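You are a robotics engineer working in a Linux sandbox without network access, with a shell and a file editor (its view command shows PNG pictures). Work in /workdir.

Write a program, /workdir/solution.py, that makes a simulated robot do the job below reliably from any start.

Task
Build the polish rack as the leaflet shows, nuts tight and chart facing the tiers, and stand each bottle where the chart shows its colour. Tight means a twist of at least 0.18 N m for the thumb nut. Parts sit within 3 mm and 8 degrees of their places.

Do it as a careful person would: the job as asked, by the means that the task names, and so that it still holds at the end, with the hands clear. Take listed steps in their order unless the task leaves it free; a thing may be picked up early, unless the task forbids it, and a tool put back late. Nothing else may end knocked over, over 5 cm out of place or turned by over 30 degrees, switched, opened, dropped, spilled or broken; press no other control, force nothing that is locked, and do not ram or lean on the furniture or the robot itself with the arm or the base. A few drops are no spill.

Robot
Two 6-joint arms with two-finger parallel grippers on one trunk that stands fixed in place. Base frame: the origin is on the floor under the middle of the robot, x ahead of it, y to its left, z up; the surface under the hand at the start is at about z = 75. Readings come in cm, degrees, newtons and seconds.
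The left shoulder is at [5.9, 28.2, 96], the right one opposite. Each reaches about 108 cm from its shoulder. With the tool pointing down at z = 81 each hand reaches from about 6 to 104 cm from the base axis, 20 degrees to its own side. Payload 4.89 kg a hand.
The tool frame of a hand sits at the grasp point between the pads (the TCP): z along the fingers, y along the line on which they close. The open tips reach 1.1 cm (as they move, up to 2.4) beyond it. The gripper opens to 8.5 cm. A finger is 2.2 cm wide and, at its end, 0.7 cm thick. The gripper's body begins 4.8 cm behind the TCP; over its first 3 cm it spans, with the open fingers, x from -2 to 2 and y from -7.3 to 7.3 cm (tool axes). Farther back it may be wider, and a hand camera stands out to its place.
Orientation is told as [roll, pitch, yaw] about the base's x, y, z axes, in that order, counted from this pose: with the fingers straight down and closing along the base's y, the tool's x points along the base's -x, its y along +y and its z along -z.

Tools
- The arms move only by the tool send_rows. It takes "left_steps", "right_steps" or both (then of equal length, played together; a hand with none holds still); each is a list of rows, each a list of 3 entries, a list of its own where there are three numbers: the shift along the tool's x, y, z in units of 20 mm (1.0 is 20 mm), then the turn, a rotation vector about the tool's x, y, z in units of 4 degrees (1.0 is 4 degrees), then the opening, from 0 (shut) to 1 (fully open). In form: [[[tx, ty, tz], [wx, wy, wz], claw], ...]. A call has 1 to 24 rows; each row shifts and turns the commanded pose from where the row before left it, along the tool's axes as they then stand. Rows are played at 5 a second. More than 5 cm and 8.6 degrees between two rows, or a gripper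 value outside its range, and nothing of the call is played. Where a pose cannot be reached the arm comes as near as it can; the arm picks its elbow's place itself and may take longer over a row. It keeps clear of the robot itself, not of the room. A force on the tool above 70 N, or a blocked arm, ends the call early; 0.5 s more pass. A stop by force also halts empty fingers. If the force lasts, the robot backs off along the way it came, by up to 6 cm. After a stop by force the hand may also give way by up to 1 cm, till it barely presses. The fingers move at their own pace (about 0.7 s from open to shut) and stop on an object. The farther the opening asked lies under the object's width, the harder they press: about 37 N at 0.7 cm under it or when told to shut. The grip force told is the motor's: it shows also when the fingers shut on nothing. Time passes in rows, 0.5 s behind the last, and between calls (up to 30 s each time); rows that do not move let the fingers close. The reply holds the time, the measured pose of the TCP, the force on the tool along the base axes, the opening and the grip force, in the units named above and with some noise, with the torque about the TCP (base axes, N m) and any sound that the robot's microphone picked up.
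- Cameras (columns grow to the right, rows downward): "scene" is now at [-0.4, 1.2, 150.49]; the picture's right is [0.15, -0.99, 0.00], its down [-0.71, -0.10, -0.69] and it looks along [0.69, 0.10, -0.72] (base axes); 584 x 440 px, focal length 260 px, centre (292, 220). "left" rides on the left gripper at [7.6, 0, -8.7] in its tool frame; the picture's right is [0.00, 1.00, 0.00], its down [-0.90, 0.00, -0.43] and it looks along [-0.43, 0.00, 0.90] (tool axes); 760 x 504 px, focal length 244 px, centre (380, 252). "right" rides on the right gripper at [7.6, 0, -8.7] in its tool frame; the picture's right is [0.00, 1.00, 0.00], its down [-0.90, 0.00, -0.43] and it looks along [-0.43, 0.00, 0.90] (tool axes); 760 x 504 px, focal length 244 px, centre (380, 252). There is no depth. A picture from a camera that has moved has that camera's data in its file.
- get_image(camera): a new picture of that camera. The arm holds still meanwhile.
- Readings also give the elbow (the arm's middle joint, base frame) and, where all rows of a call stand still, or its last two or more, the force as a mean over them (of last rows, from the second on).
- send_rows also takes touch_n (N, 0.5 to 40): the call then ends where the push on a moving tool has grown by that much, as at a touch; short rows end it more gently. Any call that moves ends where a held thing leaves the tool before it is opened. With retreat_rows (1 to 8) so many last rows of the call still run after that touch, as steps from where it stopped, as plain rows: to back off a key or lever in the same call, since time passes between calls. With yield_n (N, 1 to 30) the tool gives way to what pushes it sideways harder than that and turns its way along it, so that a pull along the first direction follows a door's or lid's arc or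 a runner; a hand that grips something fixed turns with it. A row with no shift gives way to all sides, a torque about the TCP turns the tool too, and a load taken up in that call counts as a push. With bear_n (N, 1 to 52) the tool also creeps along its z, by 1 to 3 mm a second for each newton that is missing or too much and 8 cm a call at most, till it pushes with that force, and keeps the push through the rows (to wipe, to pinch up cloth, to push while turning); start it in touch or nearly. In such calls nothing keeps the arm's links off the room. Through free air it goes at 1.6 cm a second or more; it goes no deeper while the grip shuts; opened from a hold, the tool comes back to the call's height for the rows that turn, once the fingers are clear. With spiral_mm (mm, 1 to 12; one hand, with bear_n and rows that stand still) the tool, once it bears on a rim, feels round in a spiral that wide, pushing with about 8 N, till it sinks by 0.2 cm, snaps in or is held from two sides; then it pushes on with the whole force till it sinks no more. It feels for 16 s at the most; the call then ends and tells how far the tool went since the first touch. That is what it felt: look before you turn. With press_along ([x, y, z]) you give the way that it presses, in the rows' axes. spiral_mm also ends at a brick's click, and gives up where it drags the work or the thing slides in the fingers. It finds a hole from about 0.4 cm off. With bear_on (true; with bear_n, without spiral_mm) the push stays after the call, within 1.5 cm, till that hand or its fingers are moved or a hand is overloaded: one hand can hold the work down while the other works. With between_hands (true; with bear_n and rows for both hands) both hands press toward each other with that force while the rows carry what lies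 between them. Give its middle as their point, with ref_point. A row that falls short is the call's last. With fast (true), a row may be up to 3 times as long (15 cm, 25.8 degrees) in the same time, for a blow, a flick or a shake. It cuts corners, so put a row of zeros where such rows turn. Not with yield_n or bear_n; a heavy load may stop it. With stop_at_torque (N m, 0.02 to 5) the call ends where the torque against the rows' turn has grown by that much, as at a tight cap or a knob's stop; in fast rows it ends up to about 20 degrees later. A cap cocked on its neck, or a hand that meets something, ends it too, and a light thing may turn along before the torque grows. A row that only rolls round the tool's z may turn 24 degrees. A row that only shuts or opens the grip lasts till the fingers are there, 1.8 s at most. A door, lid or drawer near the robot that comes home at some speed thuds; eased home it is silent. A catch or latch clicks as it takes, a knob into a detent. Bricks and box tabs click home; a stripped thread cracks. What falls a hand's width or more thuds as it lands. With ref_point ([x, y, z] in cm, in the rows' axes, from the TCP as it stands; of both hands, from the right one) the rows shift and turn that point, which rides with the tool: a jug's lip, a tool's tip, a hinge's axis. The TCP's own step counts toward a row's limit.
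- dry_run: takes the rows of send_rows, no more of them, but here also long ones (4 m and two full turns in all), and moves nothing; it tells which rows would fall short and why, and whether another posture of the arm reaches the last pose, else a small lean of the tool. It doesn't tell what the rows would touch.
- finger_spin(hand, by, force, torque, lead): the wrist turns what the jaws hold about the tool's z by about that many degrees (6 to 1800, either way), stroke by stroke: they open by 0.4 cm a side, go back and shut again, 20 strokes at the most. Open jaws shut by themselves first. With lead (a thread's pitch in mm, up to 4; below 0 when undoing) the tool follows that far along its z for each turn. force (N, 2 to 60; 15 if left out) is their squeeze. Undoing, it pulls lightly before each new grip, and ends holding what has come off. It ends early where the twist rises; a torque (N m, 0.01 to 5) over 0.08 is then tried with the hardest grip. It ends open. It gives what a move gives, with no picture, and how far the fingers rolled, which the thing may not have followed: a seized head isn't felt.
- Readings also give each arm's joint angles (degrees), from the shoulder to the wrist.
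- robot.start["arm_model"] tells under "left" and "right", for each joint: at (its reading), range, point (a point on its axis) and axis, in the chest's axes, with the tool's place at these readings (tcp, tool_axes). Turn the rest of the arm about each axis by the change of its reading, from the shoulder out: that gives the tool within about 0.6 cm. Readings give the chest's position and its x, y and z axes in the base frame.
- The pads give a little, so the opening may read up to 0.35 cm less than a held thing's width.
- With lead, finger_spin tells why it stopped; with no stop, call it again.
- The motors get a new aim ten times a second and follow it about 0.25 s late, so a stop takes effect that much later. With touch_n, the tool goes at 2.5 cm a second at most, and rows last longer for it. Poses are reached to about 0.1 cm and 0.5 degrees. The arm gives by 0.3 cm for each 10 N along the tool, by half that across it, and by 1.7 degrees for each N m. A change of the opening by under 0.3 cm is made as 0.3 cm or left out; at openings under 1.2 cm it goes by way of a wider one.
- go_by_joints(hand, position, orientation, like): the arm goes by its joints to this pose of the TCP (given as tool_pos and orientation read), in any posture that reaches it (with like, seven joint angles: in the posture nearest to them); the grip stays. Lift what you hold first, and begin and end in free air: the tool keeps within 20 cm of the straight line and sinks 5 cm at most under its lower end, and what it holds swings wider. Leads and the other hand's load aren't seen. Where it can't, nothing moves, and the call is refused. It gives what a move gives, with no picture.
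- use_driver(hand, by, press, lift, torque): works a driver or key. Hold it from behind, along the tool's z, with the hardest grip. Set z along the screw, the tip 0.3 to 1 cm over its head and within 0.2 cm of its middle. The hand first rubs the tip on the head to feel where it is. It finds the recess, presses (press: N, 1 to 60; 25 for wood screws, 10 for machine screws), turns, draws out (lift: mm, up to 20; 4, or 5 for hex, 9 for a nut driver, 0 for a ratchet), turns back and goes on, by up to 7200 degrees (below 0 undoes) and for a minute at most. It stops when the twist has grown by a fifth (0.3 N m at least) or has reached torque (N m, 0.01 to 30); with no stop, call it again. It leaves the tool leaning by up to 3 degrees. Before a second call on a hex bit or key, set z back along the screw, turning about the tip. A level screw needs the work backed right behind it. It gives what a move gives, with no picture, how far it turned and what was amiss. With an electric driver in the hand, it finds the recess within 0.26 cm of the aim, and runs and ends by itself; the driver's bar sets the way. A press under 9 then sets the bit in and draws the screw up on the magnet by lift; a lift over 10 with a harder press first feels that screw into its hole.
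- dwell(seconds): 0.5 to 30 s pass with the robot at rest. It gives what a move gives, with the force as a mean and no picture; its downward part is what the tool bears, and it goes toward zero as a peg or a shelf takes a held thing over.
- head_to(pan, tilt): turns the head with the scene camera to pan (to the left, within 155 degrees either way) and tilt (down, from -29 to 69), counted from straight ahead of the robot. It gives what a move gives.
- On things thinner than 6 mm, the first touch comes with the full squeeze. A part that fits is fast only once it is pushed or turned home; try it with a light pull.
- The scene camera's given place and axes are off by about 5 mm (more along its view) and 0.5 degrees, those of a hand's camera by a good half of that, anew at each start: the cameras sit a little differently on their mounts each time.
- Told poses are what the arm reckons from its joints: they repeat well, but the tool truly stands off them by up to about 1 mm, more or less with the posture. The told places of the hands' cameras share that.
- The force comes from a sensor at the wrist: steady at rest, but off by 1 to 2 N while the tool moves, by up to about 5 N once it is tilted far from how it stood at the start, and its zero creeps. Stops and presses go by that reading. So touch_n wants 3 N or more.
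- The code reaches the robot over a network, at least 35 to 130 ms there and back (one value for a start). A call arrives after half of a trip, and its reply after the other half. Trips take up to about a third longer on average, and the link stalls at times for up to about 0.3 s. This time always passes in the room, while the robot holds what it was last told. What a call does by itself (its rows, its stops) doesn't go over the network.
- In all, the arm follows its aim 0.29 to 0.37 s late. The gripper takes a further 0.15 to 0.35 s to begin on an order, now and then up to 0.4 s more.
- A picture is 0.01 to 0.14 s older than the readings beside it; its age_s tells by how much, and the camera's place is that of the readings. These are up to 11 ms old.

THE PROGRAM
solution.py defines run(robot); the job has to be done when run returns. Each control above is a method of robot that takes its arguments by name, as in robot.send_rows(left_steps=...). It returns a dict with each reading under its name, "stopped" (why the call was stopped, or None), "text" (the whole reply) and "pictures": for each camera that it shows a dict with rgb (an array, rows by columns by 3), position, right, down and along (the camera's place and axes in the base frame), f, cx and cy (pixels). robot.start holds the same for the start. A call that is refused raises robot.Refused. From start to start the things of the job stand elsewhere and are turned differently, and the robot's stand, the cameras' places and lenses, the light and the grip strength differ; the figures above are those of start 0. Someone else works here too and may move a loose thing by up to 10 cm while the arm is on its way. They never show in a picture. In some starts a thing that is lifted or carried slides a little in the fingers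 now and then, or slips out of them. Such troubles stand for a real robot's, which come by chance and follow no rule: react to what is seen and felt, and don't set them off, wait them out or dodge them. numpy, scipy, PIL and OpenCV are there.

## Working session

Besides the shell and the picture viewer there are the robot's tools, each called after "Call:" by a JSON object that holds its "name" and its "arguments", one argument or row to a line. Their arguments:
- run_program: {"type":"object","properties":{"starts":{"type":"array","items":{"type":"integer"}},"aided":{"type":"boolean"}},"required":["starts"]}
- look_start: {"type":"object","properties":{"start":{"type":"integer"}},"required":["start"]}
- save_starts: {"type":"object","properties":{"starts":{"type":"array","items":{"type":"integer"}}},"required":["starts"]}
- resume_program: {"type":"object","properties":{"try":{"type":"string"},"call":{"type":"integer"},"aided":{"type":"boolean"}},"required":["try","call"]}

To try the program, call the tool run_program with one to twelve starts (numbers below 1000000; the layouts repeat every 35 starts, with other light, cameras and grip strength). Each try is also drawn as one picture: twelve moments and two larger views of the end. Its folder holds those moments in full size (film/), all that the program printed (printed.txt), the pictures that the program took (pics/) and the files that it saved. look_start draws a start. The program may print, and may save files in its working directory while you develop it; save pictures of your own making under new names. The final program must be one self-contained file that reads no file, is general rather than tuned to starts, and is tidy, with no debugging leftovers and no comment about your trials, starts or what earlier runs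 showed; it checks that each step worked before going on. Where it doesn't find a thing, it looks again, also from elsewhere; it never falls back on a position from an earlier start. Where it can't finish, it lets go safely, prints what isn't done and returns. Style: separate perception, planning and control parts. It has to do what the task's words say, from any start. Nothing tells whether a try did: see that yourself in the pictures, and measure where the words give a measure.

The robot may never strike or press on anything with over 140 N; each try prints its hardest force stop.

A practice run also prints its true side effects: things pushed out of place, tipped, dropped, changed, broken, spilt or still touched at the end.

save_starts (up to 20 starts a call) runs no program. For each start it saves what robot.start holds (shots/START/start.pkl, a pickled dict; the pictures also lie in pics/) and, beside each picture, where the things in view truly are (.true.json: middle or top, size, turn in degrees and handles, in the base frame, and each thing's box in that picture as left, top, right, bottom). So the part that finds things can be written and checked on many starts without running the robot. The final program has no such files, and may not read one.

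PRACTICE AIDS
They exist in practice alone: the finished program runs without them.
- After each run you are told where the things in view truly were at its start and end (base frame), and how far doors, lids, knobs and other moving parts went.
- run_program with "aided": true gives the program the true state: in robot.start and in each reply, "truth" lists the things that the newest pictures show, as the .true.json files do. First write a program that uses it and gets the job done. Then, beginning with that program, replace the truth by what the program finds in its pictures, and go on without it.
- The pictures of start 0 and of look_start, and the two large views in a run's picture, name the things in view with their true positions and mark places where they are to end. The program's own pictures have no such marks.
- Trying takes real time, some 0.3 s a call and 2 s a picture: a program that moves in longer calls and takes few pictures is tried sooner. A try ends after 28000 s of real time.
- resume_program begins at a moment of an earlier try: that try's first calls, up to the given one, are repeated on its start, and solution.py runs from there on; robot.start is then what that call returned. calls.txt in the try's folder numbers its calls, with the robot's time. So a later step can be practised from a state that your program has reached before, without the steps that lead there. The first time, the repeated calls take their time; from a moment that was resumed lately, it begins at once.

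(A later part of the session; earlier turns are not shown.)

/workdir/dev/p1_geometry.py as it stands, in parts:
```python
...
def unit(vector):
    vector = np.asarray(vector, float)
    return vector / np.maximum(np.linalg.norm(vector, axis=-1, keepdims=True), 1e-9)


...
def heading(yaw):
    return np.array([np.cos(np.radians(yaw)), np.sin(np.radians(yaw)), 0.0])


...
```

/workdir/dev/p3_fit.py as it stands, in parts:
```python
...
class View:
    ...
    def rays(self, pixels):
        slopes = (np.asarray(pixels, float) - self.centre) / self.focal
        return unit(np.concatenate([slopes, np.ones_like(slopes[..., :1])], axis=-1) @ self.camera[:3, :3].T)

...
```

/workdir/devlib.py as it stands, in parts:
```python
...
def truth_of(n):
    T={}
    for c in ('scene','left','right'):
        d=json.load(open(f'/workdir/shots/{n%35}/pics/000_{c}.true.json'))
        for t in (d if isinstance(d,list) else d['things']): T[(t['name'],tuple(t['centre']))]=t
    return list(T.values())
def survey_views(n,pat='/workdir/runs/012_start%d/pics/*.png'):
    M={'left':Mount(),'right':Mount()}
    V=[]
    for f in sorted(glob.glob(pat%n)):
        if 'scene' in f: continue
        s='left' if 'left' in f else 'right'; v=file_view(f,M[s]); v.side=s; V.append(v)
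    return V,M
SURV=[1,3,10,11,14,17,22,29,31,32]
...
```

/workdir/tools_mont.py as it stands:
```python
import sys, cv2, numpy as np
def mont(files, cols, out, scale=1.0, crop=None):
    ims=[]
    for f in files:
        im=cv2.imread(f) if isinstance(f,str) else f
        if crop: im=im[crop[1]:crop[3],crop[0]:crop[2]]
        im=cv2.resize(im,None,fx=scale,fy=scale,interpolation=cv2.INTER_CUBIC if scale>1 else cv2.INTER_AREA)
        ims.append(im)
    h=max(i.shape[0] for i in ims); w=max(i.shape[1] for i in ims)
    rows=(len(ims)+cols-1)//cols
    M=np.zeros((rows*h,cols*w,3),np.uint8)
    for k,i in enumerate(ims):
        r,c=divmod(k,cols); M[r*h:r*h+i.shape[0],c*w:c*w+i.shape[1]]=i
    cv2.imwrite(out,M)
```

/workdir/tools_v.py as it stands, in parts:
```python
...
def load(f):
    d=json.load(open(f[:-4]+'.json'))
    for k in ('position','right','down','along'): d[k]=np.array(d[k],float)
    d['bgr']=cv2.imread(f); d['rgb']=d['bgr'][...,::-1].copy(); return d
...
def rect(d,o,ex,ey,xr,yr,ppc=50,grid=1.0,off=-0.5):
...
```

View /workdir/tmp/a.png

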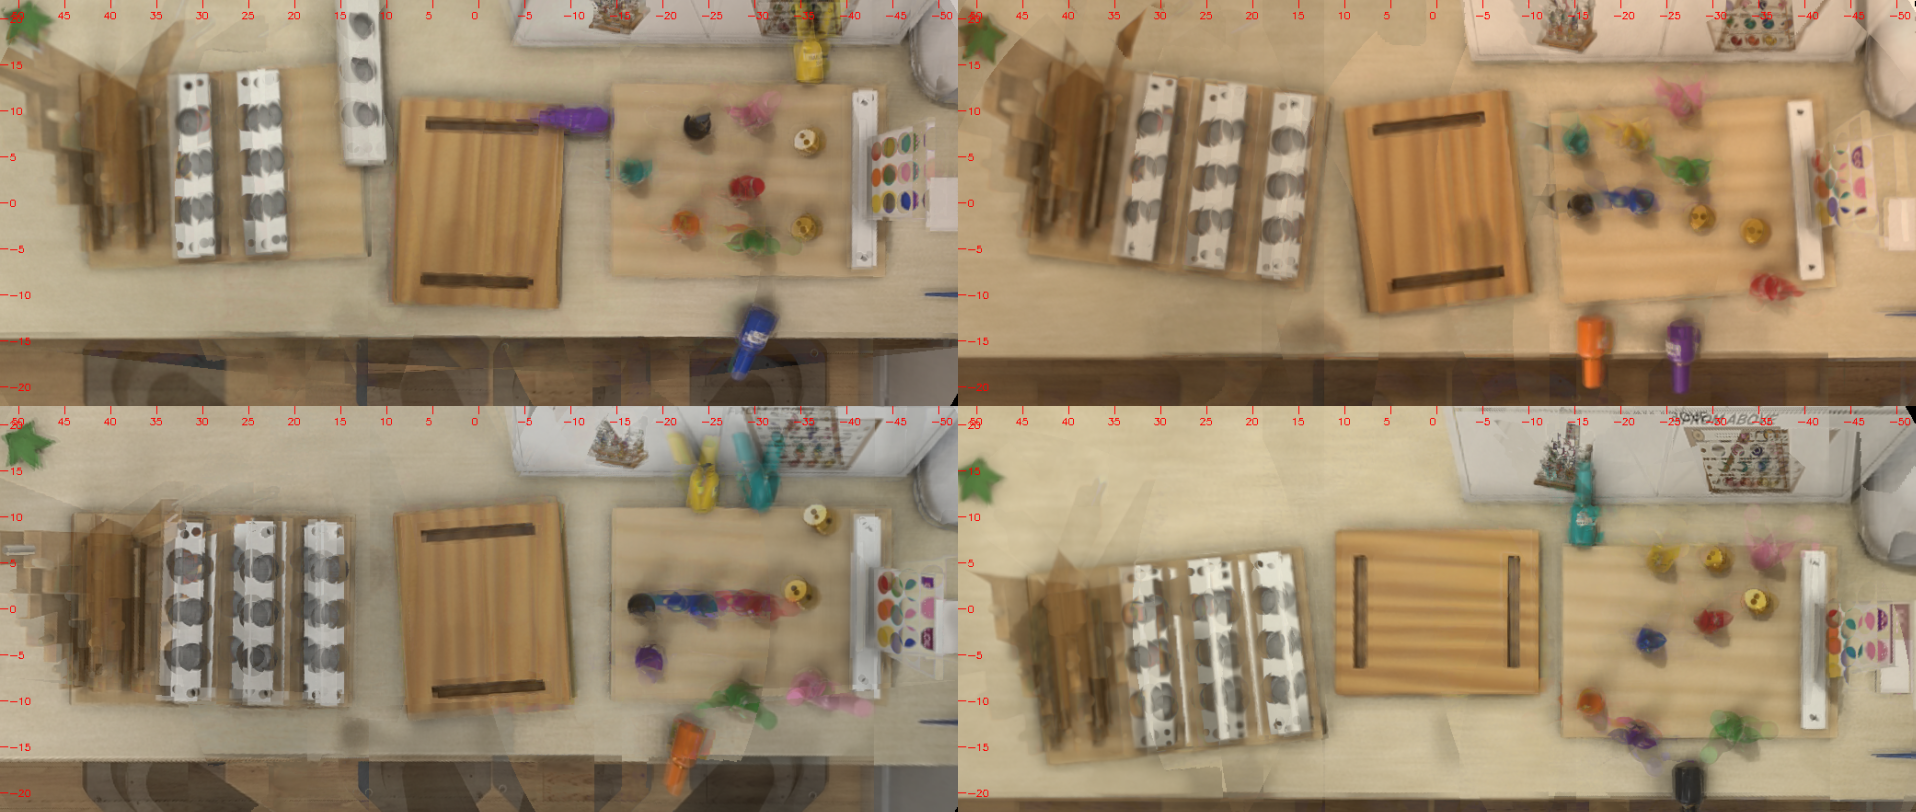

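```bash
cd /workdir && cat > tmp/t5.py <<'EOF'
exec(open('/workdir/devlib.py').read())
def feature_points(views):
    sift=cv2.SIFT_create(3000,contrastThreshold=0.02)
    found=[sift.detectAndCompute(cv2.cvtColor(v.rgb,cv2.COLOR_RGB2GRAY).astype(np.uint8),v.open) for v in views]
    out=[]
    for (a,(ka,da)),(b,(kb,db)) in itertools.combinations(zip(views,found),2):
        if np.linalg.norm(a.eye-b.eye)<5: continue
        m=[p for p,q in cv2.BFMatcher().knnMatch(da,db,k=2) if p.distance<0.85*q.distance]
        if not m: continue
        ra=a.rays([ka[p.queryIdx].pt for p in m]); rb=b.rays([kb[p.trainIdx].pt for p in m])
        n=np.cross(ra,rb); nn=(n**2).sum(1)+1e-9; d=b.eye-a.eye
        ta=(np.cross(d,rb)*n).sum(1)/nn; tb=(np.cross(d,ra)*n).sum(1)/nn
        pa=a.eye+ta[:,None]*ra; pb=b.eye+tb[:,None]*rb
        ok=(np.linalg.norm(pa-pb,axis=1)<0.4)&(ta>5)&(tb>5)&(ta<70)&(tb<70)&(nn>0.03)
        out.append((pa+pb)[ok]/2)
    return np.concatenate(out)
for n in SURV:
    V,M=survey_views(n); T=truth_of(n); b=np.array([t for t in T if 'base' in t['name']][0]['centre']); ch=[t for t in T if 'chart' in t['name']][0]['centre']
    t=time.time(); P=feature_points([v for v in V if v.side=='right']); P=P[(P[:,2]>77)&(P[:,2]<112)]
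    best=None
    for yaw in range(-40,41,2):
        for tilt in range(10,40,2):
            nrm=heading(yaw)*np.cos(np.radians(tilt))-Z*np.sin(np.radians(tilt)); d=P@nrm
            c=(np.abs(d[:,None]-d[None,::5])<0.5); k=c.sum(0).argmax()
            if best is None or c[:,k].sum()>best.sum(): best=c[:,k]
    Q=P[best]; m=Q.mean(0); nrm=np.linalg.svd(Q-m)[2][2]; nrm*=np.sign(nrm[0])
    tilt=-np.degrees(np.arcsin(nrm[2])); foot=m[0]-(m[2]-75)*np.tan(np.radians(tilt))
    print(n,len(P),len(Q),'tilt %.1f yaw %.1f foot x-chart %.1f'%(tilt,np.degrees(np.arctan2(nrm[1],nrm[0])),foot-ch[0]),(Q.min(0)-[*ch[:2],0]).round(1),(Q.max(0)-[*ch[:2],0]).round(1),round(time.time()-t,1))
    if n in (1,32):
        ex=unit(np.cross(nrm,Z)); ey=unit(np.cross(-nrm,ex)); 
        o=m-ey*(m[2]-75)/ey[2]
        ims=[tools_v.rect(tools_v.load(V[k].file),o,ex,ey,(-28,28),(-3,36),12,5) for k in (4,7,9)]
        mont(ims,3,f'tmp/l{n}.png')
mont(['tmp/l1.png','tmp/l32.png'],1,'tmp/a.png',0.9)
EOF
python3 tmp/t5.py
```

```text
1 495 247 tilt 30.2 yaw -0.8 foot x-chart 14.6 [15.5 -1.1 77.3] [25.9 53.9 95. ] 0.5
3 484 344 tilt 30.1 yaw -0.6 foot x-chart 13.6 [14.9 -1.1 77.1] [26.9 54.  97.9] 0.7
10 449 151 tilt 31.7 yaw 1.5 foot x-chart 12.3 [13.2 -0.4 77.5] [25.  28.1 95.5] 0.5
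11 271 146 tilt 29.6 yaw -2.3 foot x-chart 13.6 [ 14.5 -18.1  77.3] [26.3 26.  97.6] 0.4
14 334 129 tilt 31.4 yaw 0.7 foot x-chart 13.3 [14.5 -2.6 77. ] [27.2 29.5 97.8] 0.5
17 697 461 tilt 30.3 yaw 0.3 foot x-chart 13.0 [14.1 -0.5 77.4] [25.  32.9 95.7] 0.7
22 677 319 tilt 30.3 yaw 1.5 foot x-chart 14.4 [14.6 -3.7 77. ] [26.3 36.2 95.8] 0.7
29 403 268 tilt 29.8 yaw -1.6 foot x-chart 13.6 [ 14.6 -15.9  77.2] [28.4 32.  99.8] 0.6
31 280 183 tilt 29.0 yaw -0.4 foot x-chart 13.6 [14.6 -2.6 77.5] [25.5 33.5 96.3] 0.6
32 356 275 tilt 29.9 yaw 0.1 foot x-chart 15.2 [16.1 -0.  77. ] [26.5 29.6 95.1] 0.4
```

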